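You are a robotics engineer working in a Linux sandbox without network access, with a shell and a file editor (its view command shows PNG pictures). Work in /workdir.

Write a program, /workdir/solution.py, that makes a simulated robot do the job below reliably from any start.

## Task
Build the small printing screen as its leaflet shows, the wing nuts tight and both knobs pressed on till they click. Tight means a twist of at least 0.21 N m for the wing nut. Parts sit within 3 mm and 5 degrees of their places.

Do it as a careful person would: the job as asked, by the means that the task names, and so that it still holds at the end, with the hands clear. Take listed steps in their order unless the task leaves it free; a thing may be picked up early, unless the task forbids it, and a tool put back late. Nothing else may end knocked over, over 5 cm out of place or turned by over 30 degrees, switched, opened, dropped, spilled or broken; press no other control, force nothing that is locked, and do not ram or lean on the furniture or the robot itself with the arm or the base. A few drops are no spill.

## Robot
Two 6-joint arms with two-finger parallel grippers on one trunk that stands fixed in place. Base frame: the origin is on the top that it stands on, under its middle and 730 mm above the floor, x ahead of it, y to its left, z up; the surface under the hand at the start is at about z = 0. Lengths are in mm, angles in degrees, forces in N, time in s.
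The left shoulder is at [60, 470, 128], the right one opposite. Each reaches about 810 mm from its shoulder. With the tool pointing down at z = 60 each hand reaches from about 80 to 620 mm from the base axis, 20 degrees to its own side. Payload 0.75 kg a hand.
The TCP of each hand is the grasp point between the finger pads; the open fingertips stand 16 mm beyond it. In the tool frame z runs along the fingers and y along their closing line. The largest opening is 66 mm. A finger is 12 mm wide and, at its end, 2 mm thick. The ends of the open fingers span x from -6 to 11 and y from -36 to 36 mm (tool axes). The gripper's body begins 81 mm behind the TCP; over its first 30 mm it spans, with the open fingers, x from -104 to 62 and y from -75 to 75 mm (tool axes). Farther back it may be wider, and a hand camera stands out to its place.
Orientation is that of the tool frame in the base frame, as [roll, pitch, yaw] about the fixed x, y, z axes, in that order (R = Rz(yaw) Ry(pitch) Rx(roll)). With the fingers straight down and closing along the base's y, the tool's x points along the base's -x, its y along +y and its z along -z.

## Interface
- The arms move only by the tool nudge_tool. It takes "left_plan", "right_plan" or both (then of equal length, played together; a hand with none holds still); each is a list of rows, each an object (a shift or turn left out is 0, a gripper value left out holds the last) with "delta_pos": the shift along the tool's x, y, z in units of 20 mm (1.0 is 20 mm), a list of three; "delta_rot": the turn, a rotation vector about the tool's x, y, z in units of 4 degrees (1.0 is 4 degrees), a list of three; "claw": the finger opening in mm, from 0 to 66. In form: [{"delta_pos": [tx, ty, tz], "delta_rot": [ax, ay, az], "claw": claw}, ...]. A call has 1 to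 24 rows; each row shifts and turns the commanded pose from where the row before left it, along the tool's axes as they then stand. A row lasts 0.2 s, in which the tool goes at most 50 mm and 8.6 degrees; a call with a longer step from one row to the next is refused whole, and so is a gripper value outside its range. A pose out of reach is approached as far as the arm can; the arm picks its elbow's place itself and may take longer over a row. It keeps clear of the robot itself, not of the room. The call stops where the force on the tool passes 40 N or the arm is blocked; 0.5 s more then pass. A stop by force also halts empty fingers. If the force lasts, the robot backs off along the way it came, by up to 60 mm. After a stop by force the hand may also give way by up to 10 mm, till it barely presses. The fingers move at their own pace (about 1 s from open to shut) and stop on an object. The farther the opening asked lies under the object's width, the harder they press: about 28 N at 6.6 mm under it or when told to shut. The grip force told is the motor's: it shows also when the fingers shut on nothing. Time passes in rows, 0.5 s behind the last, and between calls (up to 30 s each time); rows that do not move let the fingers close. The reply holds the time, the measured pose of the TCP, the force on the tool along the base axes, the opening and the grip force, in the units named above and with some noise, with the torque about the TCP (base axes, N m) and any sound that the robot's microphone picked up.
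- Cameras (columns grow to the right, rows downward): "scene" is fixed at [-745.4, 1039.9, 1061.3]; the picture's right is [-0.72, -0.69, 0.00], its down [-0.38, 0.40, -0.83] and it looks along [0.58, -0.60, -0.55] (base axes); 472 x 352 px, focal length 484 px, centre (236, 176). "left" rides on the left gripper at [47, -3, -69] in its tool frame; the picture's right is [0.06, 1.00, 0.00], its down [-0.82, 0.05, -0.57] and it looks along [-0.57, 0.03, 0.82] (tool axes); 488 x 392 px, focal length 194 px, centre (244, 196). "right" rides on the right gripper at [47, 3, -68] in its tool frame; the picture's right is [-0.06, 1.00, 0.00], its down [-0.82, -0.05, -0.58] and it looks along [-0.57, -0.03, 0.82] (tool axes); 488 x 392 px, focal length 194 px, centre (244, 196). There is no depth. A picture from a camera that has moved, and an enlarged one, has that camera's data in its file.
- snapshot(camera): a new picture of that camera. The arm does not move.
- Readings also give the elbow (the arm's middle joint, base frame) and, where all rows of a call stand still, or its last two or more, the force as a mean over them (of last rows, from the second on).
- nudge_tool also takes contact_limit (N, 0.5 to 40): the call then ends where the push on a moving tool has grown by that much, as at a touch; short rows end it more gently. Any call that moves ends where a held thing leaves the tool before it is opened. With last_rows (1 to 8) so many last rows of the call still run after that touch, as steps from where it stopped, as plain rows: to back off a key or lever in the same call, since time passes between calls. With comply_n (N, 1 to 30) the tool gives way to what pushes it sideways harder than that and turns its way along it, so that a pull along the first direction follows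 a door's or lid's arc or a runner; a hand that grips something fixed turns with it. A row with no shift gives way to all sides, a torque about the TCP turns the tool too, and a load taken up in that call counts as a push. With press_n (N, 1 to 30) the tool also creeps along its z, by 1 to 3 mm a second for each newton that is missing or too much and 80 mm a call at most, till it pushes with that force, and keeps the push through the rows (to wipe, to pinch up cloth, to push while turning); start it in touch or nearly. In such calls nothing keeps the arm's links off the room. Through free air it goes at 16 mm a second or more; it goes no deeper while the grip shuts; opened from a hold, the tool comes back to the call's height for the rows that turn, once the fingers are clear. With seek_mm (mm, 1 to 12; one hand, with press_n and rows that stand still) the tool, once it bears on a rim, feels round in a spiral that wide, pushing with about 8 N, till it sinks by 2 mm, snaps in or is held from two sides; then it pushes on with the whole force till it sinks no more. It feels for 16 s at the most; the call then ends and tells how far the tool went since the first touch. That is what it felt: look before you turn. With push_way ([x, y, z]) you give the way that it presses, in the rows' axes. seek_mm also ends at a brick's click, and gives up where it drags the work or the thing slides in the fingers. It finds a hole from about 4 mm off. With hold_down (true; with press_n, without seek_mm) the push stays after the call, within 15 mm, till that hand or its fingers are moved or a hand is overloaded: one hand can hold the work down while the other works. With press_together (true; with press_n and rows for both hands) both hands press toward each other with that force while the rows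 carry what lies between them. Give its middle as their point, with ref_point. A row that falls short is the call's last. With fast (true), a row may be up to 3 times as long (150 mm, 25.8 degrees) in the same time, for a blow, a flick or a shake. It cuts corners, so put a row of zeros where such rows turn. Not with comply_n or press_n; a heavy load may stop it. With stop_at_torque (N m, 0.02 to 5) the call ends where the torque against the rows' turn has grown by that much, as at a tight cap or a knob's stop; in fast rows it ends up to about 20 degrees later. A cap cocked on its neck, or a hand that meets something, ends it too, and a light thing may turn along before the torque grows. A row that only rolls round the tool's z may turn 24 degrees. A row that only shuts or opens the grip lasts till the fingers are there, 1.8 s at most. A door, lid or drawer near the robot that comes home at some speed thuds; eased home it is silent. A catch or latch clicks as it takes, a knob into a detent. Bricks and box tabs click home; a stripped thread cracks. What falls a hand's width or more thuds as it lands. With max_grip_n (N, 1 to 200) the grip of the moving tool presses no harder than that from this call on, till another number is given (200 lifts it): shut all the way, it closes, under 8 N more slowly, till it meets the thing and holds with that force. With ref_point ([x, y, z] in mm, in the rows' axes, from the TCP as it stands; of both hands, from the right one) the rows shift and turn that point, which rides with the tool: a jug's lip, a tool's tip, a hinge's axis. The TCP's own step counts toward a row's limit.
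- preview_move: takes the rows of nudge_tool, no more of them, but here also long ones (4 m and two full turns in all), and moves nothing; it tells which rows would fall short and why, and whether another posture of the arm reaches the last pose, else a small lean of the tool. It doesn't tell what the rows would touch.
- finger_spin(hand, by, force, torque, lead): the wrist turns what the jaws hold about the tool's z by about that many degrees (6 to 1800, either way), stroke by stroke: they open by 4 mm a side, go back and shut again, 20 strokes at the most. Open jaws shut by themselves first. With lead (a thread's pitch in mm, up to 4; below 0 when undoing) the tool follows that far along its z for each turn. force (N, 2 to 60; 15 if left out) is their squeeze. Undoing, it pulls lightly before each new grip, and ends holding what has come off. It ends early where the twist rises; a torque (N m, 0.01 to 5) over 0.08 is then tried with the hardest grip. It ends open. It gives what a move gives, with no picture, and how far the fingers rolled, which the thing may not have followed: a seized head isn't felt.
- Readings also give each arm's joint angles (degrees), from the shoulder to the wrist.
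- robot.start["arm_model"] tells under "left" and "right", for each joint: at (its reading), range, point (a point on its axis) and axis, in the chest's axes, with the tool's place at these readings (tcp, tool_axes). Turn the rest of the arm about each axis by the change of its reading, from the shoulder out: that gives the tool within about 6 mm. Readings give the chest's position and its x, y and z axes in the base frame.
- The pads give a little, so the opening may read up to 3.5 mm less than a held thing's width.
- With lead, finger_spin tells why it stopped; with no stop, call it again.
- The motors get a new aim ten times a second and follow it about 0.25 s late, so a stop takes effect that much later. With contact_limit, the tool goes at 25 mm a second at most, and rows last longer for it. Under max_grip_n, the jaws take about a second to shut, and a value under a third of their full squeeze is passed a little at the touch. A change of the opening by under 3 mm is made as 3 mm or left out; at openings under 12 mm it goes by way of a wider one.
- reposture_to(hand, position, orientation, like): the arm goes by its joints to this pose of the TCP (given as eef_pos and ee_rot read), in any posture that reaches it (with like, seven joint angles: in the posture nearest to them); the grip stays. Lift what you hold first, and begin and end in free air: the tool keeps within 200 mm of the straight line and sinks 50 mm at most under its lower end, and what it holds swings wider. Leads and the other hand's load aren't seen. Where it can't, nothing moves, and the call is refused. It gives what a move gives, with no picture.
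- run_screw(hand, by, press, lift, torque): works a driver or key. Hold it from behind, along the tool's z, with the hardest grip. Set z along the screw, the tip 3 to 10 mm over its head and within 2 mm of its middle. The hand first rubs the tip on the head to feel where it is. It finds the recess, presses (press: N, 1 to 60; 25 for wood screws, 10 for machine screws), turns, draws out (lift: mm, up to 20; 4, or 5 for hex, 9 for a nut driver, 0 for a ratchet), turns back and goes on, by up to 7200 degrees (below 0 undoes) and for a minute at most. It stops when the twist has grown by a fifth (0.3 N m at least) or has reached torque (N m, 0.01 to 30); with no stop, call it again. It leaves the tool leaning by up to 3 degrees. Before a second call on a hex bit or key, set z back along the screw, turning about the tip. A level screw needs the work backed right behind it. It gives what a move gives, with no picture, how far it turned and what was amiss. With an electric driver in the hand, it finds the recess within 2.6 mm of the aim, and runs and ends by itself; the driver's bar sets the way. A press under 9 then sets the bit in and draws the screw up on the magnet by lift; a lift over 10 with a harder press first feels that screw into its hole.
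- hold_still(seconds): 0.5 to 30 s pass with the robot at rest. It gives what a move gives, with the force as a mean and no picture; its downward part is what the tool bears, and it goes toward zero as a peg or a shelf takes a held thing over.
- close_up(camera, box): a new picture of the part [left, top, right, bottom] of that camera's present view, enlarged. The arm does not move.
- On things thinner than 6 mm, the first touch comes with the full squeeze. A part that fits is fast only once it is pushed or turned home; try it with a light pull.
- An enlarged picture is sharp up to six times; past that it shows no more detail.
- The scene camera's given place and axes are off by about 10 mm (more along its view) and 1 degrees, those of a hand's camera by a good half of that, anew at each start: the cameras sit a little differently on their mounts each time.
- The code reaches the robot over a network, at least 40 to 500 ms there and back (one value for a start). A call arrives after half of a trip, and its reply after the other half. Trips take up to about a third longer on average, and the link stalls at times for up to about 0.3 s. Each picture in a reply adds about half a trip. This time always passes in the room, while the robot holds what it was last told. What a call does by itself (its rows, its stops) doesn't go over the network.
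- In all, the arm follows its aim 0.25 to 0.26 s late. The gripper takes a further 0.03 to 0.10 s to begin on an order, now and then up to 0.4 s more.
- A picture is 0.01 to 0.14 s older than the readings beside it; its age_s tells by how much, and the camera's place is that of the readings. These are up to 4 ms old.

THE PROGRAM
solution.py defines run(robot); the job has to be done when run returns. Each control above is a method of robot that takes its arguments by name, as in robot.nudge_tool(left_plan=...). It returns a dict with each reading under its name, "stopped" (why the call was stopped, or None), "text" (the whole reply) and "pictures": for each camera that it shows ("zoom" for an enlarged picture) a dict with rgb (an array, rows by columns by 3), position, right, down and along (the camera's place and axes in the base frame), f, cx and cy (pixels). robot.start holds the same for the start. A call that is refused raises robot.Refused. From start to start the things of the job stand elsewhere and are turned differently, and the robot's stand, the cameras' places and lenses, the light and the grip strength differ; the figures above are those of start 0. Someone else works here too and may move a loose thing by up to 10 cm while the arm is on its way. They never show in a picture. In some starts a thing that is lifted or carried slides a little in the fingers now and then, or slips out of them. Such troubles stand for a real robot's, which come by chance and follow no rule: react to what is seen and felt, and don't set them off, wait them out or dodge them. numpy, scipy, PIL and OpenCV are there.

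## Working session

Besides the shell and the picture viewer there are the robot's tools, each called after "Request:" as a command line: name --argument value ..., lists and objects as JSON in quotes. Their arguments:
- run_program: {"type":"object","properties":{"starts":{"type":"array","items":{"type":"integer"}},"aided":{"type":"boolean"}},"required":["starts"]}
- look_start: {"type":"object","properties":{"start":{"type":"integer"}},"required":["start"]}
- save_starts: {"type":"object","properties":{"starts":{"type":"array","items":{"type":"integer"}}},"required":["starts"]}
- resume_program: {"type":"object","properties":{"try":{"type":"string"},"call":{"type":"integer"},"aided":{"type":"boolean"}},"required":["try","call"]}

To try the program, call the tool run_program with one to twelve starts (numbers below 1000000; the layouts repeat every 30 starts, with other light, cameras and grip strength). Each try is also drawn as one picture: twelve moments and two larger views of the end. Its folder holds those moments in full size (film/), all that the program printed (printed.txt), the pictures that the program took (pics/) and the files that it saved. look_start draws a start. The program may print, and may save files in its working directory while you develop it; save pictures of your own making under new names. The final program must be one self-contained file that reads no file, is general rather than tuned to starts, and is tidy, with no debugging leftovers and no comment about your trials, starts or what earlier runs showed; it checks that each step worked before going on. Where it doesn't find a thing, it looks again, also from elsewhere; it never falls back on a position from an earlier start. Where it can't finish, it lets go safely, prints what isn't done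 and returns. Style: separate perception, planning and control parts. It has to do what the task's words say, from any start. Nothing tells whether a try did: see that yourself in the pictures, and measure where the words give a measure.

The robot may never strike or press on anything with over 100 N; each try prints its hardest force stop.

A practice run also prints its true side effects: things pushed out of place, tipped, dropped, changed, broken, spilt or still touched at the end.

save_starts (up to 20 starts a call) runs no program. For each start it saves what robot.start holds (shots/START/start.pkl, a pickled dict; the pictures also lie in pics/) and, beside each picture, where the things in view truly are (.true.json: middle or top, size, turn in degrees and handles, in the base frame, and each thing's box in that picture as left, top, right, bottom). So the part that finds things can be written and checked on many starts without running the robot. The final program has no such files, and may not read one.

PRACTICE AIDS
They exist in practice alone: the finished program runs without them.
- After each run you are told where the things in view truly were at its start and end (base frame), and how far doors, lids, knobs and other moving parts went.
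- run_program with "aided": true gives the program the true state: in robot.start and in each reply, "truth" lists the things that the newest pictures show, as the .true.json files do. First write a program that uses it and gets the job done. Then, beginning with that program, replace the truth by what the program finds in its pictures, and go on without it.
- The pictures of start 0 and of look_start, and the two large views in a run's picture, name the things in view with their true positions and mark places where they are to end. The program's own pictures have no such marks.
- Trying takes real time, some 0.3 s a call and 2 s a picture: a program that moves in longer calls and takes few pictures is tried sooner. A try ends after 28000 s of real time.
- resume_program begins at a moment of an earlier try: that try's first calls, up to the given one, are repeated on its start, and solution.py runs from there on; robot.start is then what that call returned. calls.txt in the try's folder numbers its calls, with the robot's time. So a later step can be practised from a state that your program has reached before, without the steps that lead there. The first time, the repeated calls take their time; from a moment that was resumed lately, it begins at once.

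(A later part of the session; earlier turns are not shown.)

View /workdir/pics/m.png

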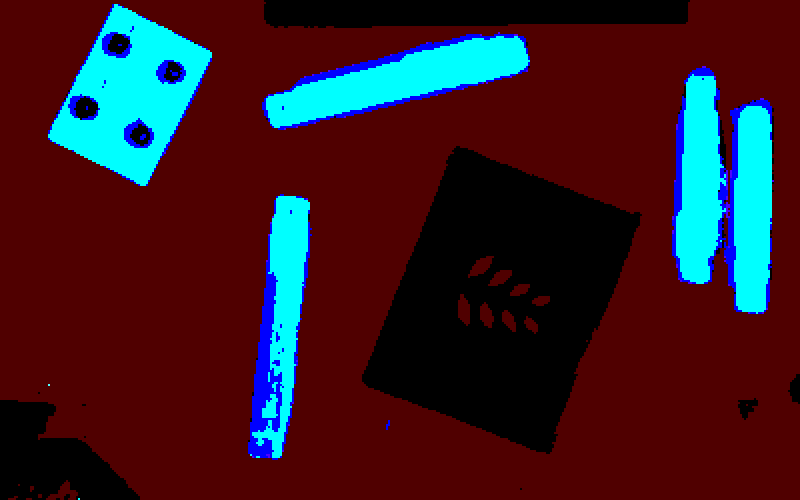

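```bash
cd /workdir && cp -r src /tmp/src_bak12 && cat dev/ed.py && sed -n 85,92p src/e_map.py && cat dev/world.py | head -70
```

```text
import re,sys
def sub(path,old,new,count=1):
    p='/workdir/src/'+path; s=open(p).read()
    assert s.count(old)>=1,(path,old[:60]); assert count==0 or s.count(old)==count,(path,old[:60],s.count(old))
    open(p,'w').write(s.replace(old,new))
def method(path,name,new):
    """replace a def (with decorator) by new text ('' deletes)"""
    p='/workdir/src/'+path; s=open(p).read()
    m=list(re.finditer(r'^( *)(@\w+.*\n *)?def '+name+r'\(',s,re.M)); assert len(m)==1,(name,len(m)); m=m[0]
    ind=len(m.group(1)); e=re.compile(r'\n\n+(?= {0,%d}[^ \n])'%ind).search(s,m.end())
    end=e.start()+1 if e else len(s)
    if new: s=s[:m.start()]+new.strip('\n')+'\n'+s[end:]
    else: s=s[:m.start()]+s[e.end():] if e and (ind==0 or s[e.end()]==' ') else s[:m.start()].rstrip('\n')+'\n'+s[end:]
    open(p,'w').write(s)
            layer[(sight[..., 2] < 0.5) | behind & ~frame] = np.nan
            layers.append(layer)
        layers = np.array(layers)
        wooden = is_wood(layers[..., 0], layers[..., 1]).sum(0)
        layers.sort(axis=0)
        count = np.isfinite(layers).sum(0, keepdims=True)
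        middle = sum(np.take_along_axis(layers, np.maximum(k, 0), 0)[0] for k in ((count - 1) // 2, count // 2)) / 2
        self.seen = count[0, ..., 0] > 0
from layouts import *
KINDS={'long frame bar':LONG_BAR,'short frame bar':SHORT_BAR,'washer':WASHER,'wing nut':NUT,'lifting knob':KNOB}
def world(n):
    sc,room=Scene(),Room(); fixed=np.zeros(GRID.shape[:2],bool); rng=np.random.default_rng(n)
    for t in layout(n):
        c,yaw=t['centre'],t.get('yaw',0); T=flat_pose(c[0],c[1],yaw)
        if t['name']=='stencil panel': sc.panel=T
        elif t['name'] in KINDS:
            k=KINDS[t['name']]
            if k is NUT: T=flat_pose(c[0],c[1],rng.uniform(0,360))@k.stances[1]
            if k is WASHER: T=T@shift(z=17)
            sc.parts.append(Part(k,T))
        elif t['name']=='washer rest': sc.rest=T
        else:
            fixed|=cells_under(T,t['size'][0]/2,t['size'][1]/2)
    W=sc.loose(WASHER)
    if sc.rest is None and W: sc.rest=pose(W[0].pose[:3,:3],(*np.mean([w.pose[:2,3] for w in W],0),0))
    low=min(p.outline()[:,1].min() for p in sc.parts); can=[t['centre'][1] for t in layout(n) if t['name'] in('can','glue can nozzle')]
    wall=can[0]-1152 if can else -584 if low>-530 else -684 if low>-630 else -784
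    fixed|=GRID[...,1]<wall
    if not any('leaflet' in t['name'] for t in layout(n)): fixed|=cells_under(flat_pose(700,30 if n!=25 else -200,0),95,210)
    room.take_limits(fixed,np.ones_like(fixed))
    sc.elbow_room=distances(fixed|(cells_under(sc.rest,75,55) if sc.rest is not None else False))
    return sc,room
def simulate(n,verbose=False):
    sc,room=world(n); P=Planner(sc,room); out=[]; t0=time.time()
    def do(tr):
        p=tr.part
        out.append(f"{tr.side[0].upper()}{'m' if tr.seat is not None else 'p' if p.upright else 'e'}{tr.cost:.0f}")
        if verbose: print(tr.side,p.kind.name,p.middle,'->',tr.seat,tr.goal[:3,3],round(tr.cost),tilt_of(tr.grip.tool_for(p.pose)),tilt_of(tr.grip.tool_for(tr.goal)))
        if tr.seat is not None: p.seat,p.pose,p.fast=tr.seat,tr.goal,True; P.used_spots.clear()
        else: p.pose=tr.at_rest; P.used_spots.append(p.middle[:2])
    def sh():
        pl=P.panel_shift()
        if not pl: out.append('NOSHIFT'); return False
        pull,hit,swept=pl
        if hit:
            tr=P.clearing(hit[0],swept)
            if not tr: out.append('NOCLEAR'); return False
            out.append('c:'); do(tr)
        else:
            e=pose_error(pull.goal,sc.panel); out.append(f'<{pull.side[0]} {e[0]:.0f},{e[1]:.0f},{e[5]:.0f}>'); sc.move_panel(pull.goal)
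        return True
    for kind in LEAFLET_ORDER:
        out.append('|')
        for it in range(20):
            if not sc.unfinished_seats(kind) or not sc.loose(kind): break
            if kind in SMALL_PARTS and not P.workable(sc.panel,SMALL_PARTS) and sh(): continue
            tr=P.next_transfer(kind)
            if tr: do(tr)
            elif P.workable(sc.panel,[kind]) or not sh(): out.append('STUCK'+str([p.middle[:2].round().tolist() for p in sc.loose(kind)])); break
        else: out.append('LOOP')
    print(n,f'{time.time()-t0:.0f}s',' '.join(out),flush=True)
if __name__=='__main__':
    a=[int(x) for x in sys.argv[1:] if x.isdigit()]
    if 'v' in sys.argv: simulate(a[0],True)
    else:
        import multiprocessing as mp
        with mp.Pool(2) as p: p.map(simulate,a or range(30),1)
```

```bash
cd /workdir && cat > /tmp/e1.py <<'E'
import sys; sys.path.insert(0,'/workdir/dev')
from ed import *
sub('a_geometry.py','''JOINT_SIGN = {''','''OUTWARD_STOP, INWARD_STOP = -65.3, 75.9
JOINT_SIGN = {''')
sub('a_geometry.py','''def jacobian(side, q):''','''def inward_turn(side, q):
    """How far the shoulder is turned toward the other arm; the robot keeps that between two stops."""
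    return q[0] * JOINT_SIGN[side][0]


def jacobian(side, q):''')
sub('f_paths.py','''        inward = read[0] * JOINT_SIGN[side][0]
''','''        from_stops = min(inward_turn(side, read) - OUTWARD_STOP, INWARD_STOP - inward_turn(side, read))
''')
sub('f_paths.py','''self.daring, 5 * (64 + inward), 5 * (75.3 - inward))''','''self.daring, 5 * (from_stops - 0.8))''')
sub('g_grips.py','''    if q is None or room.posture(side, shift(z=rise) @ tool, 3, opening) is None:
        return np.inf
    return 0.2 * max(60 - q[2], 0) + 0.03 * abs(q[5]) + 0.03 * abs(q[3]) + 0.08 * max(32 - q[4], 0) ** 2
''','''    if q is None or room.posture(side, shift(z=rise) @ tool, 3, opening) is None:
        return np.inf
    from_stop = INWARD_STOP - inward_turn(side, q - room.joint_offsets[side])
    if from_stop < 3 - room.daring / 6:
        return np.inf
    wrist = 0.03 * abs(q[5]) + 0.03 * abs(q[3]) + 0.08 * max(32 - q[4], 0) ** 2
    return max(7 - from_stop, 0) + 0.2 * max(60 - q[2], 0) + wrist
''')
sub('h_arm.py','''        for aim in aims:
            for parts in itertools.count(1):''','''        for aim in aims:
            aim = np.r_[np.clip(inward_turn(self.side, aim), OUTWARD_STOP, INWARD_STOP) * JOINT_SIGN[self.side][0], aim[1:]]
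            for parts in itertools.count(1):''')
sub('h_arm.py','''"""Rows for a list of joint commands, split where a step is too long for one row."""''','''"""Rows for a list of joint commands, kept within the shoulder's stops and split where a step is too long."""''')
method('h_arm.py','joints','''
    def joints(self, tool):
        """The joint readings for a true pose; a joint may stay beyond its range, but not go farther."""
        q = self.calibration.joints(tool)
        if (q is None or np.any(q < np.minimum(JOINT_LOW, self.q) - 3) or np.any(q > np.maximum(JOINT_HIGH, self.q) + 3)
                or not OUTWARD_STOP - 1.5 < inward_turn(self.side, q) < INWARD_STOP + 1.5):
            raise OutOfReach("a pose is out of reach")
        return q
''')
sub('g_plan.py','''        return self.effort(side, shift(z=4) @ tool, grip.opening, blocks, 42 if kind is NUT else CARRY_HEIGHT) + room_to_turn
''','''        poor_view = max(167 - tilt_of(tool), 0) if kind in BARS else 0
        return self.effort(side, shift(z=4) @ tool, grip.opening, blocks, 42 if kind is NUT else CARRY_HEIGHT) + room_to_turn + poor_view
''')
sub('g_plan.py','''DETOUR_COST = 12
''','''DETOUR_COST, AWKWARD_COST = 12, 14
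''')
sub('g_plan.py','''    def panel_shift(self):
        """The way to pull the panel by a bar to a workable place: the pull, the parts in the way, the cells swept."""
''','''    def panel_shift(self, shunned=()):
        """The way to pull the panel by a bar to a workable place: the pull, the parts in the way, the cells swept.

        The place is chosen well away from the shunned parts.
        """
''')
sub('g_plan.py','''                    options.append((cost, way, hit))
''','''                    cost += sum(5 * max(40 - gap_to_blocks(part.outline(), blocks[-1:]), 0) for part in shunned)
                    options.append((cost, way, hit))
''')
sub('i_skills.py','for aside in (26, -26)]','for aside in (30, -30)]')
sub('i_skills.py','''            fit = again if again.quality > fit.quality + 0.05 else fit
        if fit.quality < 0.45:''','''            fit = again if again.quality > fit.quality + 0.05 + 0.03 * max(abs(again.pose[2, 3]) - 3, 0) else fit
        if fit.quality < 0.45:''')
sub('i_skills.py','''            self.slide_to(shift(z=2) @ goal)
            part.fast''','''            self.slide_to(shift(z=2) @ goal)
            entered = self.heights_over(goal) < KNOB.drop - 4.5
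        if entered.all() and part.kind is KNOB:
            part.fast''')
sub('e_stock.py','''    for left, right in ((12, 12), (22, 22), (30, 30), (25, 5), (5, 25)) if on_frame else ((0, 0), (20, 0), (0, 20), (20, 20)):
''','''    on_table = ((0, 0, 0), (0, 0, 4), (0, 0, -4), (20, 0, 0), (0, 20, 0), (20, 20, 0))
    for left, right, turn in ((12, 12, 0), (22, 22, 0), (30, 30, 0), (25, 5, 0), (5, 25, 0)) if on_frame else on_table:
''')
sub('e_stock.py','slope = pose(rot_y(np.degrees','slope = pose(rot_z(turn) @ rot_y(np.degrees')
method('j_job.py','clear_away','''
    def clear_away(self, part, reserved):
        """Takes a step toward having a part outside the reserved cells; tells whether there is a way."""
        if not part.seen_closely:
            self.inspect(part)
            return True
        transfer = self.planner.clearing(part, reserved)
        if transfer:
            self.carry_out(transfer)
        return bool(transfer)

    def dare_more(self):
        """Lets the arms plan nearer to their limits; tells whether that was still possible."""
        possible = self.room.daring < MOST_DARING
        self.room.daring += 4 * possible
        return possible

    def free_seat(self, obstacles, kind):
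        """Takes a step toward having the open seats free; from a part that can't be moved the panel is pulled away."""
        alone = [part.kind for part in obstacles] == [kind] and not self.suspects
        transfer = self.planner.mounting(obstacles[0]) if alone else None
        if transfer:
            self.carry_out(transfer)
        elif not any(self.clear_away(part, cells_under(self.scene.panel, 130, 100)) for part in obstacles) and not self.dare_more():
            self.shift_panel(obstacles)
            raise Missed(f"a {obstacles[0].kind.name} in the way could not be taken")
''')
method('j_job.py','shift_panel','''
    def shift_panel(self, shunned=()):
        """Takes a step toward having the panel where both arms can work on it; tells whether there is a way."""
        plan = self.planner.panel_shift(shunned)
        if plan:
            pull, hit, swept = plan
            note('shift', pull.side, self.scene.panel[:2, 3], yaw_of(self.scene.panel), '->', pull.goal[:2, 3], yaw_of(pull.goal), len(hit))
            if not any(self.clear_away(part, swept) for part in hit):
                self.hand(pull.side).pull_panel(pull.part, pull.grip, pull.goal)
                if hit:
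                    raise Missed("the panel may have pushed a part along")
        return bool(plan)
''')
sub('j_job.py','''            alone = [part.kind for part in obstacles] == [kind] and not self.suspects
            transfer = planner.mounting(obstacles[0]) if alone else None
            return self.carry_out(transfer) if transfer else self.clear_away(obstacles[0], cells_under(scene.panel, 130, 100))
''','''            return self.free_seat(obstacles, kind)
''')
sub('j_job.py','''        if transfer:
            return self.carry_out(transfer)
        if scene.loose(kind) and not planner.workable(scene.panel, [kind]) and self.shift_panel():
            return
''','''        awkward = kind in BARS and scene.loose(kind) and (not transfer or transfer.cost > AWKWARD_COST)
        if awkward and not planner.workable(scene.panel, LEAFLET_ORDER) and self.shift_panel():
            return
        if transfer:
            return self.carry_out(transfer)
''')
sub('j_job.py','''        if not scene.loose(kind) or self.room.daring >= 12:
            raise Missed(f"no {kind.name} is in sight and within reach")
        self.room.daring += 4
''','''        if not (scene.loose(kind) and self.dare_more()):
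            raise Missed(f"no {kind.name} is in sight and within reach")
''')
sub('j_job.py','MOST_STEPS, MOST_SETBACKS = 120, 10','MOST_STEPS, MOST_SETBACKS, MOST_DARING = 120, 15, 12')
E
python3 /tmp/e1.py && cat dev/few.py && python3 - <<'E'
p='/workdir/dev/world.py'; s=open(p).read()
s=s.replace("""            tr=P.next_transfer(kind)
            if tr: do(tr)
            elif P.workable(sc.panel,[kind]) or not sh(): out.append""","""            tr=P.next_transfer(kind)
            if kind in BARS and (not tr or tr.cost>AWKWARD_COST) and sc.mounted() and not P.workable(sc.panel,LEAFLET_ORDER) and sh(): continue
            if tr: do(tr); room.daring=0
            elif room.daring<12: room.daring+=4; out.append('D')
            else: out.append""")
s=s.replace("""{tr.cost:.0f}")""","""{tr.cost:.0f}"+(f"/{180-tilt_of(tr.grip.tool_for(tr.goal)):.0f}" if p.kind in BARS and tr.seat is not None and tilt_of(tr.grip.tool_for(tr.goal))<165 else ''))""")
open(p,'w').write(s)
E
python3 dev/build.py lib; cd dev; time python3 world.py > /tmp/world_new2.txt 2>&1; sort -n /tmp/world_new2.txt | cut -c1-250
```

```text
MOST_SETBACKS=8
0 12s | Lm2 Lm3 | Rm3 Lp50 Lm2 | Lm2 Lm2 Lm11 | Re25 Re28 Re32 Rm5 Rm8 Rp8 Lm6 | Rm0 Rp0 Lm0
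1 36s | Lm2 Lp7 Rm5 | Rm2 <l 47,48,18> Lm29 | Lm2 Lm6 Lm13 Lp4 Rm0 | Re28 Re92 Re27 Re27 Rm6 Rm11 Rp9 Lm7 Rp12 Lm9 | Rm9 Rm12
2 29s | Lm3 Lm5 | Rm10 <l 26,-31,80> Rm4 | Lm2 Lm3 Lm15 Lp4 Rm0 | Re95 Re94 Re37 Re27 Rm5 Rm8 Rp8 Lm5 Rp9 Lm6 | Rm0 Rp1 Lm1
3 32s | Lm3 Lm4 | Lm12 <r 43,-31,-6> Rm16 | Lm3 Lm3 Lm12 Lm17 | Re28 Re32 Re28 Re27 Rm6 Rm9 Rp8 Lm6 Rp9 Lm7 | Rm11 Rm17
4 25s | Lm3 <l -43,-32,4> Lm28 | Rm9 Rp12 Lm3 | Lm2 Lm4 Lm13 Lp7 Rm2 | Re30 Re27 Rm4 Rm8 | Rm0 Rp6 Lm2
5 23s | Lm3 Lm11 | <l 64,-60,1> Rm13 Rm27 | Lm2 Lm3 Lm11 Lm17 | Re29 Re30 Re96 Rm6 Rm10 Rp9 Lm6 | Rm11 Rm14
6 14s | Lm1 Lm5 | Rm2 Rp8 Lm2 | Lm2 Lm3 Lm12 Lm19 | Re26 Re33 Re94 Re31 Rm6 Rm6 Rp10 Lm5 Rp9 Lm7 | Rm1 Lm8
7 21s | Lm2 Lm12 | Rm3 Rp11 Lm7 | <l 2,-8,22> Lm2 Lm6 Lm14 Lp4 Rm1 | Re29 Re27 Re94 Rm7 Rm15 Rp8 Lm7 | Rm9 Rm11
8 29s | Lm3 Lp7 Rm4 | Rm4 <l 20,25,3> Rm28 | Lm3 Lm6 Lm14 | Re29 Re25 Re27 Re28 Rm6 Rm10 Rp10 Lm7 Rp12 Lm9 | Rm9 Rm11
9 21s | Lm5 Lm16 | Rm2 Rm13 | Lm1 Lm2 Lp3 Rm0 Lp4 Rm0 | Re28 Re95 Re29 Re26 Rm5 Rm7 Rm9 | Rm1 Rm11
10 16s | Lm7 Lp4 Rm2 | Rm2 Rm16 | Lm2 Lm3 Lp4 Rm0 Lp4 Rm0 | Re30 Re31 Re27 Rm5 Rm6 Rm13 Re85 Re27 Rp9 Lm8 | Rm0 Rm9
11 15s | Lm5 Lm6 | Rm3 Rp5 Lm3 | Lm2 Lm2 Lm15 Lp4 Rm0 | Re32 Re97 Re30 Re98 Rm4 Rm7 Rp9 Lm6 Rp9 Lm7 | Lm8 Lm17
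12 38s | Lm2 Lm4 | <l -5,-53,2> Rm8 Rm14 | Lm2 Lm5 Lm12 Lm18 | Re26 Re26 Re92 Re29 Re97 Rm4 Rm9 Rp9 Lm6 Rp9 Lm7 | Rm8 Rm26
13 29s | Lm2 Lm11 | Rm6 <l -23,9,79> Rp15 Lm11 | Lm2 Lm3 Lm4 Lp80 Lm15 | Re29 Re29 Le97 Le30 Rm4 Lm6 Rm6 | Rm20 Rp18 Lm0
14 28s | Lm11 <r 88,84,6> Lm5 | Rm4 Rp17 Lm3 | Lm3 Lm3 Lm14 Lm17 | Re29 Re27 Re91 Re30 Rm5 Rm8 Rp7 Lm5 Rp9 Lm7 | Rm0 Rp2 Lm0
15 32s | Lm3 Lm10 | Rm4 <r 19,-9,6> Rp58 Lm2 | Lm2 Lm2 Lm12 Lp4 Rm0 | Re29 Re25 Re28 Re36 Rm6 Rm8 Rp6 Lm5 Rp9 Lm6 | Rm0 Rp2 Lm0
16 26s | Lm4 Lp6 Rm2 | Rm10 Rm14 | <r 29,14,-19> Lm3 Lm6 Lm13 Lm18 | Re26 Re31 Re28 Rm6 Rm12 Rp10 Lm7 | Rm9 Rm11
17 29s | Lm6 <l 56,94,-15> Rm25/22 | Rm9 Rm26/22 | Lm1 Lm5 Lm13 Lp3 Rm0 | Re27 Re31 Re30 Rm6 Rm10 Rp8 Lm7 | Rm9 Rm34
18 14s | Lm8 Lp10 Rm8 | Rm2 Rp6 Lm3 | Lm1 Lm6 Lp3 Rm0 Lp3 Rm0 | Re25 Re26 Re26 Rm7 Rm7 Rp9 Lm6 | Rm0 Rm19
19 26s | Lm3 Lm13 | Rm9 <l 29,27,76> Rm3 | Lm2 Lm3 Lm11 Lm16 | Re26 Re28 Re28 Rm5 Rm8 Rp7 Lm5 | Rm1 Rm25
20 11s | Lm2 Lm6 | Rm3 Lm8 | Lm2 Lm3 Lm12 Lm18 | Re31 Re26 Re28 Re27 Rm6 Rm7 Rp8 Lm5 Rp11 Lm6 | Rm0 Rm26
21 26s | Lm1 Lm11 | Rm8 <l -42,-23,27> Rm17 | Lm2 Lm5 Lm11 Lp6 Rm3 | Re31 Re27 Re28 Re100 Rm6 Rm8 Rp6 Lm5 Rp10 Lm8 | Rm1 Rm19
22 28s | Lm2 Lm11 | Rm3 <l -9,-10,-12> Rm15 | Lm3 Lm4 Lm6 Lm18 | Re27 Re31 Re44 Re41 Rm6 Rm6 Rp10 Lm7 Rp11 Lm7 | Rm6 Rm20
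23 34s | Lm2 Lp6 Rm4 | Rm1 Rm5 | <l -26,21,7> Lm2 Lm5 Lm12 Lp3 Rm0 | Re29 Re33 Re156 Re29 Rm4 Rm8 Rp9 Lm6 | Rm9 Rm17
24 31s | Lm7 Lm7 | <r 58,-9,47> Rm4 Lm27 | Lm2 Lm2 Lm14 Lp4 Rm0 | Re25 Re32 Re31 Re26 Rm4 Rm7 Rp8 Lm5 Rp9 Lm6 | Rm0 Rp1 Lm1
25 22s | Rm7 <r 89,208,10> Lm3 | Rm8 Rm9 | Lm2 Lm4 Lm14 Lp3 Rm1 | Re25 Re25 Re27 Re96 Rm8 Rm9 Rp13 Lm8 Rp11 Lm9 | Rm8 Rm9
26 37s | Lm3 Lp9 Rm7 | Rm2 Rp11 Lm8 | <l -58,-36,-27> Lm2 Lm5 Lm11 Lp6 Rm3 | Re27 Re27 Re155 Re27 Rm7 Rm10 Rp7 Lm5 | Rm1 Rm17
27 24s | Lm3 <l 5,32,1> Lp139 Lp7 Rm4 | Rm10 Lm27 | Lm2 Lm5 Lm13 Lp3 Rm0 | Re25 Re30 Re32 Re28 Rm7 Rm12 Rp8 Lm7 Rp12 Lm9 | Rm9 Rm11
28 20s | Lm4 Rm10 | Rm8 <r 69,-13,-13> Rm25/22 | Lm2 Lm5 Lm13 | Re29 Re31 Re27 Re94 Rm6 Rm10 Rp9 Lm7 Rp12 Lm9 | Rm10 Rm14
29 23s | Lm2 Lm12 | Rm0 <l 68,-31,28> Lm39 | Lm2 Lm5 Lm13 Lm18 | Re27 Re27 Rm6 Rm12 | Rm9 Rm12
real	6m19.345s
user	12m22.263s
sys	0m0.326s
```

```bash
cd /workdir && cat > /tmp/e2.py <<'E'
import sys; sys.path.insert(0,'/workdir/dev')
from ed import *
sub('g_plan.py','''                    cost += sum(5 * max(40''','''                    cost += sum(remoteness((goal @ kind.seats[seat])[:3, 3]) for kind in (*BARS, KNOB) for seat in scene.open_seats(kind))
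                    cost += sum(5 * max(40''')
sub('g_plan.py','''def turns_of(kind):''','''def remoteness(p):
    """A rough cost for a place that neither arm reaches easily with an upright hand."""
    return min(2 * max(inward_turn(side, [bearing(side, p)]) - 67, 0) + 0.3 * max(radius_of(side, p) - 565, 0) for side in SHOULDER)


def turns_of(kind):''')
E
python3 /tmp/e2.py; python3 dev/build.py lib; cd dev; time python3 world.py 1 3 4 5 7 8 12 13 14 15 16 17 19 21 22 23 24 25 26 27 28 29 > /tmp/world_new2.txt 2>&1; sort -n /tmp/world_new2.txt | cut -c1-250
```

```text
1 29s | Lm2 Lp7 Rm5 | Rm2 <r 37,48,-62> Lm13 | Lm2 Lm5 Lm15 Lm17 | Re28 Re92 Re27 Re27 Rm5 Rm8 Rp8 Lm5 Rp13 Lm9 | Rm0 Rm16
3 29s | Lm3 Lm4 | Lm12 <r 33,-31,-76> Rp5 Lm3 | Lm2 Lm6 Lm14 Lm16 | Re28 Re32 Re28 Re28 Rm5 Rm6 Rp6 Lm5 Rp11 Lm8 | Rm0 Rp2 Lm0
4 25s | Lm3 <l -53,-32,4> Lm22 | Rm6 Rp10 Lm3 | Lm2 Lm3 Lm12 Lp5 Rm0 | Re30 Re27 Rm4 Rm9 | Rm0 Rp5 Lm0
5 22s | Lm3 Lm11 | <l 64,-40,1> Rm16 Rp10 Lm6 | Lm2 Lm3 Lm10 Lm15 | Re29 Re30 Re96 Rm7 Rm10 Rp8 Lm5 | Rm12 Rm15
7 19s | Lm2 Lm12 | Rm3 Rp11 Lm7 | <l 12,-8,-48> Lm2 Lm5 Lm17 Lm18 | Re29 Re27 Re94 Rm4 Rm7 Rp8 Lm5 | Rm0 Rp2 Lm0
8 21s | Lm3 Lp7 Rm4 | Rm4 <l 30,25,-67> Lp49 Lm3 | Lm3 Lm5 Lm17 | Re29 Re25 Re27 Re28 Rm4 Rm6 Rp8 Lm5 Rp10 Lm8 | Rm1 Rp3 Lm0
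12 29s | Lm2 Lm4 | <l -5,-53,-58> Rm2 Rp5 Lm3 | Lm2 Lm3 Lm16 Lm18 | Re26 Re26 Re94 Re28 Re97 Rm5 Rm8 Rp7 Lm5 Rp10 Lm7 | Rm0 Rm24
13 25s | Lm2 Lm11 | Rm6 <l -23,9,79> Rp15 Lm11 | Lm2 Lm3 Lm4 Lp80 Lm15 | Re29 Re29 Le97 Le30 Rm4 Lm6 Rm6 | Rm20 Rp18 Lm0
14 19s | Lm11 <r 88,84,6> Lm5 | Rm4 Rp17 Lm3 | Lm3 Lm3 Lm14 Lm17 | Re29 Re27 Re91 Re30 Rm5 Rm8 Rp7 Lm5 Rp9 Lm7 | Rm0 Rp2 Lm0
15 21s | Lm3 Lm10 | Rm4 <r 19,-9,6> Rp58 Lm2 | Lm2 Lm2 Lm12 Lp4 Rm0 | Re29 Re25 Re28 Re36 Rm6 Rm8 Rp6 Lm5 Rp9 Lm6 | Rm0 Rp2 Lm0
16 17s | Lm4 Lp6 Rm2 | Rm10 Rm14 | <r 19,14,61> Lm2 Lm2 Lm15 Lp4 Rm0 | Re26 Re31 Re28 Rm4 Rm8 Rp8 Lm5 | Rm0 Rp2 Lm1
17 17s | Lm6 <r 56,74,55> Lm22 | Rm4 Rp4 Lm2 | Lm1 Lm2 Lm14 Lp3 Rm0 | Re27 Re31 Re30 Rm6 Rm8 Rp7 Lm6 | Rm0 Rm32
19 16s | Lm3 Lm13 | Rm9 <l 29,27,76> Rm3 | Lm2 Lm3 Lm11 Lm16 | Re26 Re28 Re28 Rm5 Rm8 Rp7 Lm5 | Rm1 Rm25
21 18s | Lm1 Lm11 | Rm8 <l -22,-23,-53> Rm4 | Lm2 Lm2 Lm16 Lp7 Rm2 | Re31 Re27 Re32 Re100 Rm6 Rm7 Rp10 Lm9 Rp11 Lm9 | Rm0 Rp4 Lm2
22 17s | Lm2 Lm11 | Rm3 <l -49,-10,-2> Rm15 | Lm3 Lm3 Lm11 Lm16 | Re35 Re27 Re31 Re41 Rm7 Rm10 Rp8 Lm5 Rp9 Lm6 | Rm12 Rp4 Lm4
23 19s | Lm2 Lp6 Rm4 | Rm1 Rm5 | <l -16,1,-43> Lm2 Lm6 Lp4 Rm0 Lp6 Rm3 | Re29 Re33 Re156 Re29 Rm5 Rm9 Rp10 Lm7 | Rm1 Rm16
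24 16s | Lm7 Lm7 | <r 58,-9,47> Rm4 Lm27 | Lm2 Lm2 Lm14 Lp4 Rm0 | Re25 Re32 Re31 Re26 Rm4 Rm7 Rp8 Lm5 Rp9 Lm6 | Rm0 Rp1 Lm1
25 17s | Rm7 <r 129,148,-40> Lm13 | Rm1 Rm2 | Lm1 Lm8 Lp5 Rm1 Lp7 Rm3 | Re25 Re25 Re27 Re96 Rm6 Rm11 Rm8 Rp11 Lm5 | Rm0 Rm0
26 20s | Lm3 Lp9 Rm7 | Rm2 Rp11 Lm8 | <r -38,-36,53> Lm3 Lm4 Lm13 Lp6 Rm1 | Re27 Re27 Re161 Re27 Rm4 Rm7 Rp11 Lm6 | Rm0 Rp3 Lm2
27 18s | Lm3 <l 15,-8,1> Lp74 Rm3 | Rm8 Lp9 Rm6 | Lm4 Lm5 Lm16 Lp3 Rm0 | Re25 Re30 Re32 Re28 Rm8 Rm8 Rp10 Lm9 Rp12 Lm10 | Rm4 Rm5
28 14s | Lm4 Rm10 | Rm8 <l 59,-13,67> Rm3 | Lm1 Lm2 Lm14 | Re29 Re30 Re28 Re93 Rm4 Rm7 Rp8 Lm5 Rp9 Lm6 | Rm1 Rm17
29 13s | Lm2 Lm12 | Rm0 <r 58,-31,-52> Lm13 | Lm2 Lm5 Lm15 Lm17 | Re27 Re27 Rm4 Rm8 | Rm0 Rp1 Lm0
real	3m43.753s
user	7m17.911s
sys	0m0.287s
```

```bash
cd /workdir && python3 dev/build.py dev/few.py dev/wrap.py
```

```text
(no output)
```

Request:
run_program --starts '[61,63,65,68,72,77,87,89]'

```text
start 61: the program ran to its end; ended at 2678 s after 1615 calls; force stops 0; side effects: none; picture: runs/068_start61/film.png
truly, at the start (base frame, mm): stencil panel middle [253.0, -48.0, 15.0], turned -18.0 degrees; long frame bar middle [388.0, 299.0, 10.0], turned 169.0 degrees; short frame bar middle [202.0, -291.0, 16.0], turned 180.0 degrees; long frame bar middle [407.0, 186.0, 10.0], turned 172.0 degrees; short frame bar middle [468.0, 25.0, 16.0], turned -98.0 degrees; washer middle [399.0, 446.0, 18.0], turned -78.0 degrees; washer middle [411.0, 387.0, 18.0], turned -78.0 degrees; washer middle [467.0, 460.0, 18.0], turned -78.0 degrees; washer middle [480.0, 401.0, 18.0], turned -78.0 degrees; lifting knob middle [461.0, -185.0, 15.0], turned 7.0 degrees; lifting knob middle [563.0, -261.0, 15.0], turned -51.0 degrees;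 wing nut middle [347.0, -389.0, 7.0], turned 57.0 degrees; wing nut middle [383.0, -460.0, 7.0], turned 63.0 degrees; wing nut middle [299.0, -220.0, 7.0], turned -147.0 degrees; wing nut middle [434.0, -265.0, 7.0], turned -170.0 degrees; washer rest middle [439.0, 424.0, 9.0], turned -78.0 degrees
truly, at the end (base frame, mm): stencil panel middle [290.0, 6.0, 15.0], turned -81.0 degrees; long frame bar middle [375.0, 19.0, 12.0], turned 99.0 degrees; short frame bar middle [309.0, -109.0, 18.0], turned -171.0 degrees; long frame bar middle [205.0, -8.0, 12.0], turned -81.0 degrees; short frame bar middle [271.0, 120.0, 18.0], turned -171.0 degrees; washer middle [356.0, 134.0, 23.0], turned -131.0 degrees; washer middle [187.0, 106.0, 23.0], turned -161.0 degrees; lifting knob middle [309.0, -109.0, 37.0], turned 42.0 degrees; lifting knob middle [271.0, 120.0, 37.0], turned 2.0 degrees; wing nut middle [187.0, 106.0, 33.0], turned 27.0 degrees; wing nut middle [394.0, -94.0, 33.0], turned -66.0 degrees; wing nut middle [225.0, -123.0, 33.0], turned -4.0 degrees; wing nut middle [356.0, 134.0, 33.0], turned 56.0 degrees; glue can nozzle middle [450.0, 568.0, 147.0], slid to -0.0 (shut 0.0, open 3.0); washer rest middle [439.0, 424.0, 9.0], turned -78.0 degrees; can middle [450.0, 568.0, 68.0], turned -90.0 degrees
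truly, parts that move: glue can nozzle slides from 0 (shut) to 3 (open) mm: -0 at the start, -0 to -0 on the way, -0 at the end

start 63: the program ran to its end; ended at 2509 s after 1735 calls; force stops 0; side effects: none; picture: runs/068_start63/film.png
truly, at the start (base frame, mm): stencil panel middle [267.0, 51.0, 15.0], turned 6.0 degrees; long frame bar middle [389.0, 232.0, 10.0], turned -3.0 degrees; short frame bar middle [468.0, 38.0, 16.0], turned -85.0 degrees; long frame bar middle [378.0, 302.0, 10.0], turned 171.0 degrees; short frame bar middle [361.0, -487.0, 16.0], turned 151.0 degrees; washer middle [394.0, 458.0, 18.0], turned -85.0 degrees; washer middle [398.0, 398.0, 18.0], turned -85.0 degrees; washer middle [463.0, 463.0, 18.0], turned -85.0 degrees; washer middle [468.0, 403.0, 18.0], turned -85.0 degrees; lifting knob middle [266.0, -354.0, 15.0], turned -50.0 degrees; lifting knob middle [204.0, -122.0, 15.0], turned 140.0 degrees; wing nut middle [339.0, -204.0, 7.0], turned -34.0 degrees; wing nut middle [206.0, -298.0, 7.0], turned 162.0 degrees; wing nut middle [462.0, -241.0, 7.0], turned 111.0 degrees; wing nut middle [328.0, -277.0, 7.0], turned 152.0 degrees; washer rest middle [431.0, 430.0, 9.0], turned -85.0 degrees
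truly, at the end (base frame, mm): stencil panel middle [292.0, 31.0, 15.0], turned -70.0 degrees; long frame bar middle [211.0, 1.0, 12.0], turned -70.0 degrees; short frame bar middle [332.0, -78.0, 18.0], turned 20.0 degrees; long frame bar middle [372.0, 61.0, 12.0], turned 110.0 degrees; short frame bar middle [251.0, 140.0, 18.0], turned 20.0 degrees; washer middle [251.0, -107.0, 23.0], turned 10.0 degrees; washer middle [171.0, 111.0, 23.0], turned -156.0 degrees; washer middle [412.0, -48.0, 23.0], turned 54.0 degrees; washer middle [331.0, 170.0, 23.0], turned -155.0 degrees; lifting knob middle [332.0, -78.0, 37.0], turned -29.0 degrees; lifting knob middle [251.0, 140.0, 37.0], turned 63.0 degrees; wing nut middle [412.0, -48.0, 33.0], turned -23.0 degrees; wing nut middle [251.0, -107.0, 33.0], turned -19.0 degrees; wing nut middle [171.0, 110.0, 33.0], turned 43.0 degrees; wing nut middle [332.0, 170.0, 33.0], turned 66.0 degrees; glue can nozzle middle [450.0, 568.0, 147.0], slid to -0.0 (shut 0.0, open 3.0)
truly, parts that move: glue can nozzle slides from 0 (shut) to 3 (open) mm: -0 at the start, -0 to -0 on the way, -0 at the end
Trying again: a long bar is not where it was.
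Trying again: a washer does not sit right.

start 65: the program ran to its end; ended at 2142 s after 1707 calls; force stops 0; side effects: none; picture: runs/068_start65/film.png
truly, at the start (base frame, mm): stencil panel middle [246.0, 80.0, 15.0], turned 179.0 degrees; long frame bar middle [372.0, 258.0, 10.0], turned 6.0 degrees; short frame bar middle [316.0, -112.0, 16.0], turned 179.0 degrees; long frame bar middle [469.0, 41.0, 10.0], turned -91.0 degrees; short frame bar middle [423.0, -212.0, 16.0], turned 159.0 degrees; washer middle [231.0, 442.0, 18.0], turned -92.0 degrees; washer middle [229.0, 382.0, 18.0], turned -92.0 degrees; washer middle [301.0, 439.0, 18.0], turned -92.0 degrees; washer middle [299.0, 379.0, 18.0], turned -92.0 degrees; lifting knob middle [362.0, -407.0, 15.0], turned 61.0 degrees; lifting knob middle [578.0, -390.0, 15.0], turned 39.0 degrees; wing nut middle [344.0, -317.0, 7.0], turned -7.0 degrees; wing nut middle [247.0, -267.0, 7.0], turned -127.0 degrees; wing nut middle [559.0, -245.0, 7.0], turned 127.0 degrees; screen leaflet middle [650.0, 45.0, 133.0], turned -93.0 degrees; washer rest middle [265.0, 410.0, 9.0], turned -92.0 degrees
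truly, at the end (base frame, mm): stencil panel middle [310.0, 45.0, 15.0], turned 177.0 degrees; long frame bar middle [314.0, 131.0, 12.0], turned -2.0 degrees; short frame bar middle [426.0, 40.0, 18.0], turned 88.0 degrees; long frame bar middle [307.0, -41.0, 12.0], turned 178.0 degrees; short frame bar middle [194.0, 50.0, 18.0], turned 87.0 degrees; washer middle [422.0, -46.0, 23.0], turned 53.0 degrees; washer middle [191.0, -36.0, 23.0], turned -91.0 degrees; washer middle [430.0, 125.0, 23.0], turned -145.0 degrees; lifting knob middle [194.0, 50.0, 37.0], turned 34.0 degrees; lifting knob middle [426.0, 40.0, 37.0], turned 91.0 degrees; wing nut middle [430.0, 126.0, 33.0], turned 83.0 degrees; wing nut middle [198.0, 136.0, 33.0], turned 50.0 degrees; wing nut middle [191.0, -36.0, 33.0], turned -82.0 degrees; wing nut middle [422.0, -46.0, 33.0], turned 101.0 degrees; glue can nozzle middle [450.0, 568.0, 147.0], slid to -0.0 (shut 0.0, open 3.0); washer rest middle [265.0, 410.0, 9.0], turned -92.0 degrees
truly, parts that move: glue can nozzle slides from 0 (shut) to 3 (open) mm: -0 at the start, -0 to -0 on the way, -0 at the end

start 68: the program ran to its end; ended at 2449 s after 1627 calls; force stops 0; side effects: none; picture: runs/068_start68/film.png
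truly, at the start (base frame, mm): stencil panel middle [280.0, -25.0, 15.0], turned -3.0 degrees; long frame bar middle [403.0, 131.0, 10.0], turned -5.0 degrees; short frame bar middle [450.0, -245.0, 16.0], turned -16.0 degrees; long frame bar middle [373.0, 194.0, 10.0], turned -3.0 degrees; short frame bar middle [500.0, -83.0, 16.0], turned -89.0 degrees; washer middle [438.0, 341.0, 18.0], turned -102.0 degrees; washer middle [426.0, 282.0, 18.0], turned -102.0 degrees; washer middle [507.0, 327.0, 18.0], turned -102.0 degrees; washer middle [495.0, 268.0, 18.0], turned -102.0 degrees; lifting knob middle [239.0, -245.0, 15.0], turned 71.0 degrees; lifting knob middle [449.0, -551.0, 15.0], turned 52.0 degrees; wing nut middle [425.0, -416.0, 7.0], turned 51.0 degrees; wing nut middle [308.0, -275.0, 7.0], turned 36.0 degrees; wing nut middle [254.0, -427.0, 7.0], turned -21.0 degrees; washer rest middle [467.0, 304.0, 9.0], turned -102.0 degrees; glue can nozzle middle [450.0, 468.0, 147.0], slid to -0.0 (shut 0.0, open 3.0)
truly, at the end (base frame, mm): stencil panel middle [326.0, 13.0, 15.0], turned -63.0 degrees; long frame bar middle [403.0, 51.0, 12.0], turned -63.0 degrees; short frame bar middle [378.0, -91.0, 18.0], turned 27.0 degrees; long frame bar middle [249.0, -26.0, 12.0], turned -63.0 degrees; short frame bar middle [273.0, 116.0, 18.0], turned -153.0 degrees; washer middle [197.0, 77.0, 23.0], turned -165.0 degrees; washer middle [350.0, 155.0, 23.0], turned -136.0 degrees; washer middle [301.0, -129.0, 23.0], turned -147.0 degrees; lifting knob middle [378.0, -91.0, 37.0], turned 68.0 degrees; lifting knob middle [273.0, 116.0, 37.0], turned 139.0 degrees; wing nut middle [197.0, 78.0, 33.0], turned 45.0 degrees; wing nut middle [350.0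, 155.0, 33.0], turned 69.0 degrees; wing nut middle [301.0, -130.0, 33.0], turned -12.0 degrees; wing nut middle [455.0, -52.0, 33.0], turned -19.0 degrees; glue can nozzle middle [450.0, 468.0, 147.0], slid to -0.0 (shut 0.0, open 3.0); can middle [450.0, 468.0, 68.0], turned -90.0 degrees
truly, parts that move: glue can nozzle slides from 0 (shut) to 3 (open) mm: -0 at the start, -0 to -0 on the way, -0 at the end

start 72: the program ran to its end; ended at 2124 s after 1662 calls; force stops 0; side effects: none; picture: runs/068_start72/film.png
truly, at the start (base frame, mm): stencil panel middle [325.0, 53.0, 15.0], turned -12.0 degrees; long frame bar middle [400.0, 226.0, 10.0], turned -3.0 degrees; short frame bar middle [404.0, -194.0, 16.0], turned 1.0 degrees; long frame bar middle [361.0, 290.0, 10.0], turned 5.0 degrees; short frame bar middle [518.0, -442.0, 16.0], turned 36.0 degrees; washer middle [215.0, 422.0, 18.0], turned -91.0 degrees; washer middle [214.0, 362.0, 18.0], turned -91.0 degrees; washer middle [285.0, 421.0, 18.0], turned -91.0 degrees; washer middle [284.0, 361.0, 18.0], turned -91.0 degrees; lifting knob middle [238.0, -205.0, 15.0], turned 151.0 degrees; wing nut middle [348.0, -318.0, 7.0], turned 117.0 degrees; wing nut middle [142.0, -273.0, 7.0], turned 42.0 degrees; wing nut middle [553.0, -160.0, 7.0], turned 75.0 degrees; washer rest middle [249.0, 391.0, 9.0], turned -91.0 degrees; screen leaflet middle [668.0, 100.0, 133.0], turned -92.0 degrees; glue can nozzle middle [450.0, 568.0, 147.0], slid to -0.0 (shut 0.0, open 3.0)
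truly, at the end (base frame, mm): stencil panel middle [330.0, 13.0, 15.0], turned -63.0 degrees; long frame bar middle [407.0, 52.0, 12.0], turned -64.0 degrees; short frame bar middle [278.0, 116.0, 18.0], turned -153.0 degrees; long frame bar middle [253.0, -26.0, 12.0], turned -63.0 degrees; short frame bar middle [382.0, -91.0, 18.0], turned 27.0 degrees; washer middle [305.0, -129.0, 23.0], turned -5.0 degrees; washer middle [355.0, 155.0, 23.0], turned -120.0 degrees; washer middle [201.0, 78.0, 23.0], turned -152.0 degrees; lifting knob middle [382.0, -91.0, 37.0], turned 151.0 degrees; lifting knob middle [278.0, 116.0, 37.0], turned 120.0 degrees; wing nut middle [305.0, -129.0, 33.0], turned -14.0 degrees; wing nut middle [354.0, 156.0, 33.0], turned 79.0 degrees; wing nut middle [201.0, 78.0, 33.0], turned 44.0 degrees; glue can nozzle middle [450.0, 568.0, 147.0], slid to -0.0 (shut 0.0, open 3.0); washer rest middle [249.0, 391.0, 9.0], turned -91.0 degrees; can middle [450.0, 568.0, 68.0], turned -90.0 degrees
truly, parts that move: glue can nozzle slides from 0 (shut) to 3 (open) mm: -0 at the start, -0 to -0 on the way, -0 at the end

start 77: the program ran to its end; ended at 3400 s after 2337 calls; force stops 0; side effects: none; picture: runs/068_start77/film.png
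truly, at the start (base frame, mm): stencil panel middle [245.0, -94.0, 15.0], turned 15.0 degrees; long frame bar middle [483.0, 14.0, 10.0], turned 84.0 degrees; short frame bar middle [328.0, -322.0, 16.0], turned -10.0 degrees; long frame bar middle [304.0, 156.0, 10.0], turned -1.0 degrees; short frame bar middle [539.0, -384.0, 16.0], turned 133.0 degrees; washer middle [367.0, 316.0, 18.0], turned -68.0 degrees; washer middle [390.0, 260.0, 18.0], turned -68.0 degrees; washer middle [432.0, 342.0, 18.0], turned -68.0 degrees; washer middle [454.0, 286.0, 18.0], turned -68.0 degrees; lifting knob middle [236.0, -465.0, 15.0], turned -170.0 degrees; lifting knob middle [182.0, -609.0, 15.0], turned 71.0 degrees; wing nut middle [484.0, -216.0, 7.0], turned -82.0 degrees; wing nut middle [310.0, -259.0, 7.0], turned -29.0 degrees; wing nut middle [301.0, -494.0, 7.0], turned 0.0 degrees; washer rest middle [411.0, 301.0, 9.0], turned -68.0 degrees; screen leaflet middle [655.0, -34.0, 133.0], turned -92.0 degrees
truly, at the end (base frame, mm): stencil panel middle [334.0, -24.0, 15.0], turned 67.0 degrees; long frame bar middle [414.0, -58.0, 12.0], turned 67.0 degrees; short frame bar middle [289.0, -131.0, 18.0], turned -23.0 degrees; long frame bar middle [255.0, 10.0, 12.0], turned 67.0 degrees; short frame bar middle [379.0, 84.0, 18.0], turned -23.0 degrees; washer middle [300.0, 116.0, 23.0], turned -146.0 degrees; washer middle [369.0, -165.0, 23.0], turned -25.0 degrees; washer middle [458.0, 50.0, 23.0], turned -161.0 degrees; lifting knob middle [236.0, -465.0, 15.0], turned -170.0 degrees; lifting knob middle [182.0, -609.0, 15.0], turned 71.0 degrees; wing nut middle [439.0, -303.0, 9.0], turned -59.0 degrees; wing nut middle [369.0, -164.0, 33.0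], turned -44.0 degrees; wing nut middle [210.0, -98.0, 33.0], turned -1.0 degrees; wing nut middle [320.0, -24.0, 11.0], turned -31.0 degrees; can middle [450.0, 468.0, 68.0], turned -90.0 degrees; washer rest middle [411.0, 301.0, 9.0], turned -68.0 degrees
truly, parts that move: glue can nozzle slides from 0 (shut) to 3 (open) mm: -0 at the start, -0 to -0 on the way, -0 at the end
Trying again: stopped in row 5 (right hand): the held thing left the tool; the commanded pose is now the measured one.
Trying again: a wing nut is not down on its washer.
Trying again: a wing nut sits askew in the fingers.
Trying again: a knob is not where it was.
Trying again: the fingers did not close on a knob.
Trying again: the fingers did not close on a knob.
Trying again: a knob is not where it was.
Trying again: the fingers did not close on a knob.
Trying again: a knob is not where it was.
Trying again: a knob is not where it was.
Not done: 2 of the wing nuts.
Not done: 2 of the knobs.

start 87: the program ran to its end; ended at 3280 s after 2379 calls; force stops 0; side effects: none; picture: runs/068_start87/film.png
truly, at the start (base frame, mm): stencil panel middle [295.0, -32.0, 15.0], turned -1.0 degrees; long frame bar middle [417.0, 234.0, 10.0], turned 8.0 degrees; short frame bar middle [409.0, 125.0, 16.0], turned -6.0 degrees; long frame bar middle [99.0, 103.0, 10.0], turned 90.0 degrees; short frame bar middle [510.0, -124.0, 16.0], turned 79.0 degrees; washer middle [390.0, 394.0, 18.0], turned -59.0 degrees; washer middle [421.0, 343.0, 18.0], turned -59.0 degrees; washer middle [450.0, 430.0, 18.0], turned -59.0 degrees; washer middle [481.0, 379.0, 18.0], turned -59.0 degrees; lifting knob middle [354.0, -213.0, 15.0], turned 78.0 degrees; lifting knob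 middle [428.0, -177.0, 15.0], turned 87.0 degrees; wing nut middle [271.0, -250.0, 7.0], turned 140.0 degrees; wing nut middle [328.0, -396.0, 7.0], turned -136.0 degrees; wing nut middle [383.0, -422.0, 7.0], turned 109.0 degrees; wing nut middle [394.0, -293.0, 7.0], turned 55.0 degrees; screen leaflet middle [676.0, -15.0, 133.0], turned -91.0 degrees
truly, at the end (base frame, mm): stencil panel middle [296.0, -24.0, 15.0], turned -7.0 degrees; long frame bar middle [307.0, 61.0, 12.0], turned 173.0 degrees; short frame bar middle [181.0, -10.0, 18.0], turned 83.0 degrees; long frame bar middle [286.0, -109.0, 12.0], turned 173.0 degrees; short frame bar middle [412.0, -38.0, 18.0], turned 83.0 degrees; washer middle [402.0, -123.0, 23.0], turned 173.0 degrees; washer middle [421.0, 47.0, 23.0], turned -155.0 degrees; washer middle [192.0, 75.0, 23.0], turned 173.0 degrees; lifting knob middle [412.0, -38.0, 37.0], turned 101.0 degrees; lifting knob middle [181.0, -10.0, 37.0], turned 77.0 degrees; wing nut middle [422.0, 47.0, 33.0], turned -109.0 degrees; wing nut middle [401.0, -123.0, 33.0], turned -68.0 degrees; wing nut middle [191.0, 75.0, 33.0], turned 42.0 degrees; washer rest middle [436.0, 386.0, 9.0], turned -59.0 degrees; can middle [450.0, 568.0, 68.0], turned -90.0 degrees; calico middle [298.0, 623.0, 1.0], its own corners [[214.0, 711.0, 1.0], [209.0, 544.0, 1.0], [376.0, 537.0, 1.0], [382.0, 704.0, 1.0]], 100% lying open
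truly, parts that move: glue can nozzle slides from 0 (shut) to 3 (open) mm: -0 at the start, -0 to -0 on the way, -0 at the end
Trying again: stopped in row 10 (left hand): the held thing left the tool; the commanded pose is now the measured one.
Trying again: stopped in row 2 (left hand): the held thing left the tool; the commanded pose is now the measured one.
Trying again: a long bar is not where it was.
Trying again: stopped in row 9 (left hand): the held thing left the tool; the commanded pose is now the measured one.
Trying again: stopped in row 5 (right hand): the held thing left the tool; the commanded pose is now the measured one.
Trying again: a wing nut sits askew in the fingers.
Trying again: the wing nut in the fingers can't be made out.

start 89: the program ran to its end; ended at 2659 s after 1769 calls; force stops 0; side effects: none; picture: runs/068_start89/film.png
truly, at the start (base frame, mm): stencil panel middle [232.0, 31.0, 15.0], turned -28.0 degrees; long frame bar middle [425.0, 223.0, 10.0], turned 4.0 degrees; short frame bar middle [458.0, 16.0, 16.0], turned -95.0 degrees; long frame bar middle [434.0, 313.0, 10.0], turned -1.0 degrees; short frame bar middle [307.0, -469.0, 16.0], turned 172.0 degrees; washer middle [385.0, 439.0, 18.0], turned -125.0 degrees; washer middle [351.0, 390.0, 18.0], turned -125.0 degrees; lifting knob middle [527.0, -270.0, 15.0], turned -65.0 degrees; lifting knob middle [371.0, -169.0, 15.0], turned 156.0 degrees; wing nut middle [338.0, -368.0, 7.0], turned -166.0 degrees; washer rest middle [339.0, 434.0, 9.0], turned -125.0 degrees; screen leaflet middle [684.0, 20.0, 133.0], turned -90.0 degrees; can middle [450.0, 568.0, 68.0], turned -90.0 degrees
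truly, at the end (base frame, mm): stencil panel middle [277.0, 20.0, 15.0], turned -77.0 degrees; long frame bar middle [193.0, 0.0, 12.0], turned -77.0 degrees; short frame bar middle [251.0, 134.0, 18.0], turned 13.0 degrees; long frame bar middle [361.0, 39.0, 12.0], turned -77.0 degrees; short frame bar middle [303.0, -93.0, 18.0], turned -167.0 degrees; washer middle [167.0, 114.0, 23.0], turned -115.0 degrees; washer middle [387.0, -73.0, 23.0], turned 174.0 degrees; lifting knob middle [303.0, -93.0, 37.0], turned -50.0 degrees; lifting knob middle [251.0, 134.0, 37.0], turned 104.0 degrees; wing nut middle [387.0, -73.0, 33.0], turned -20.0 degrees; wing nut middle [168.0, 114.0, 33.0], turned -147.0 degrees; washer rest middle [339.0, 434.0, 9.0], turned -125.0 degrees; can middle [450.0, 568.0, 68.0], turned -90.0 degrees; calico middle [298.0, 623.0, 1.0], its own corners [[215.0, 711.0, 1.0], [210.0, 544.0, 1.0], [376.0, 537.0, 1.0], [382.0, 704.0, 1.0]], 100% lying open; tray middle [460.0, 668.0, 10.0], turned -90.0 degrees
truly, parts that move: glue can nozzle slides from 0 (shut) to 3 (open) mm: -0 at the start, -0 to -0 on the way, -0 at the end
Trying again: stopped in row 10 (left hand): the held thing left the tool; the commanded pose is now the measured one.
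Trying again: a short bar has been turned.
Trying again: a short bar is not where it was.
Trying again: stopped in row 2 (right hand): the held thing left the tool; the commanded pose is now the measured one.
```

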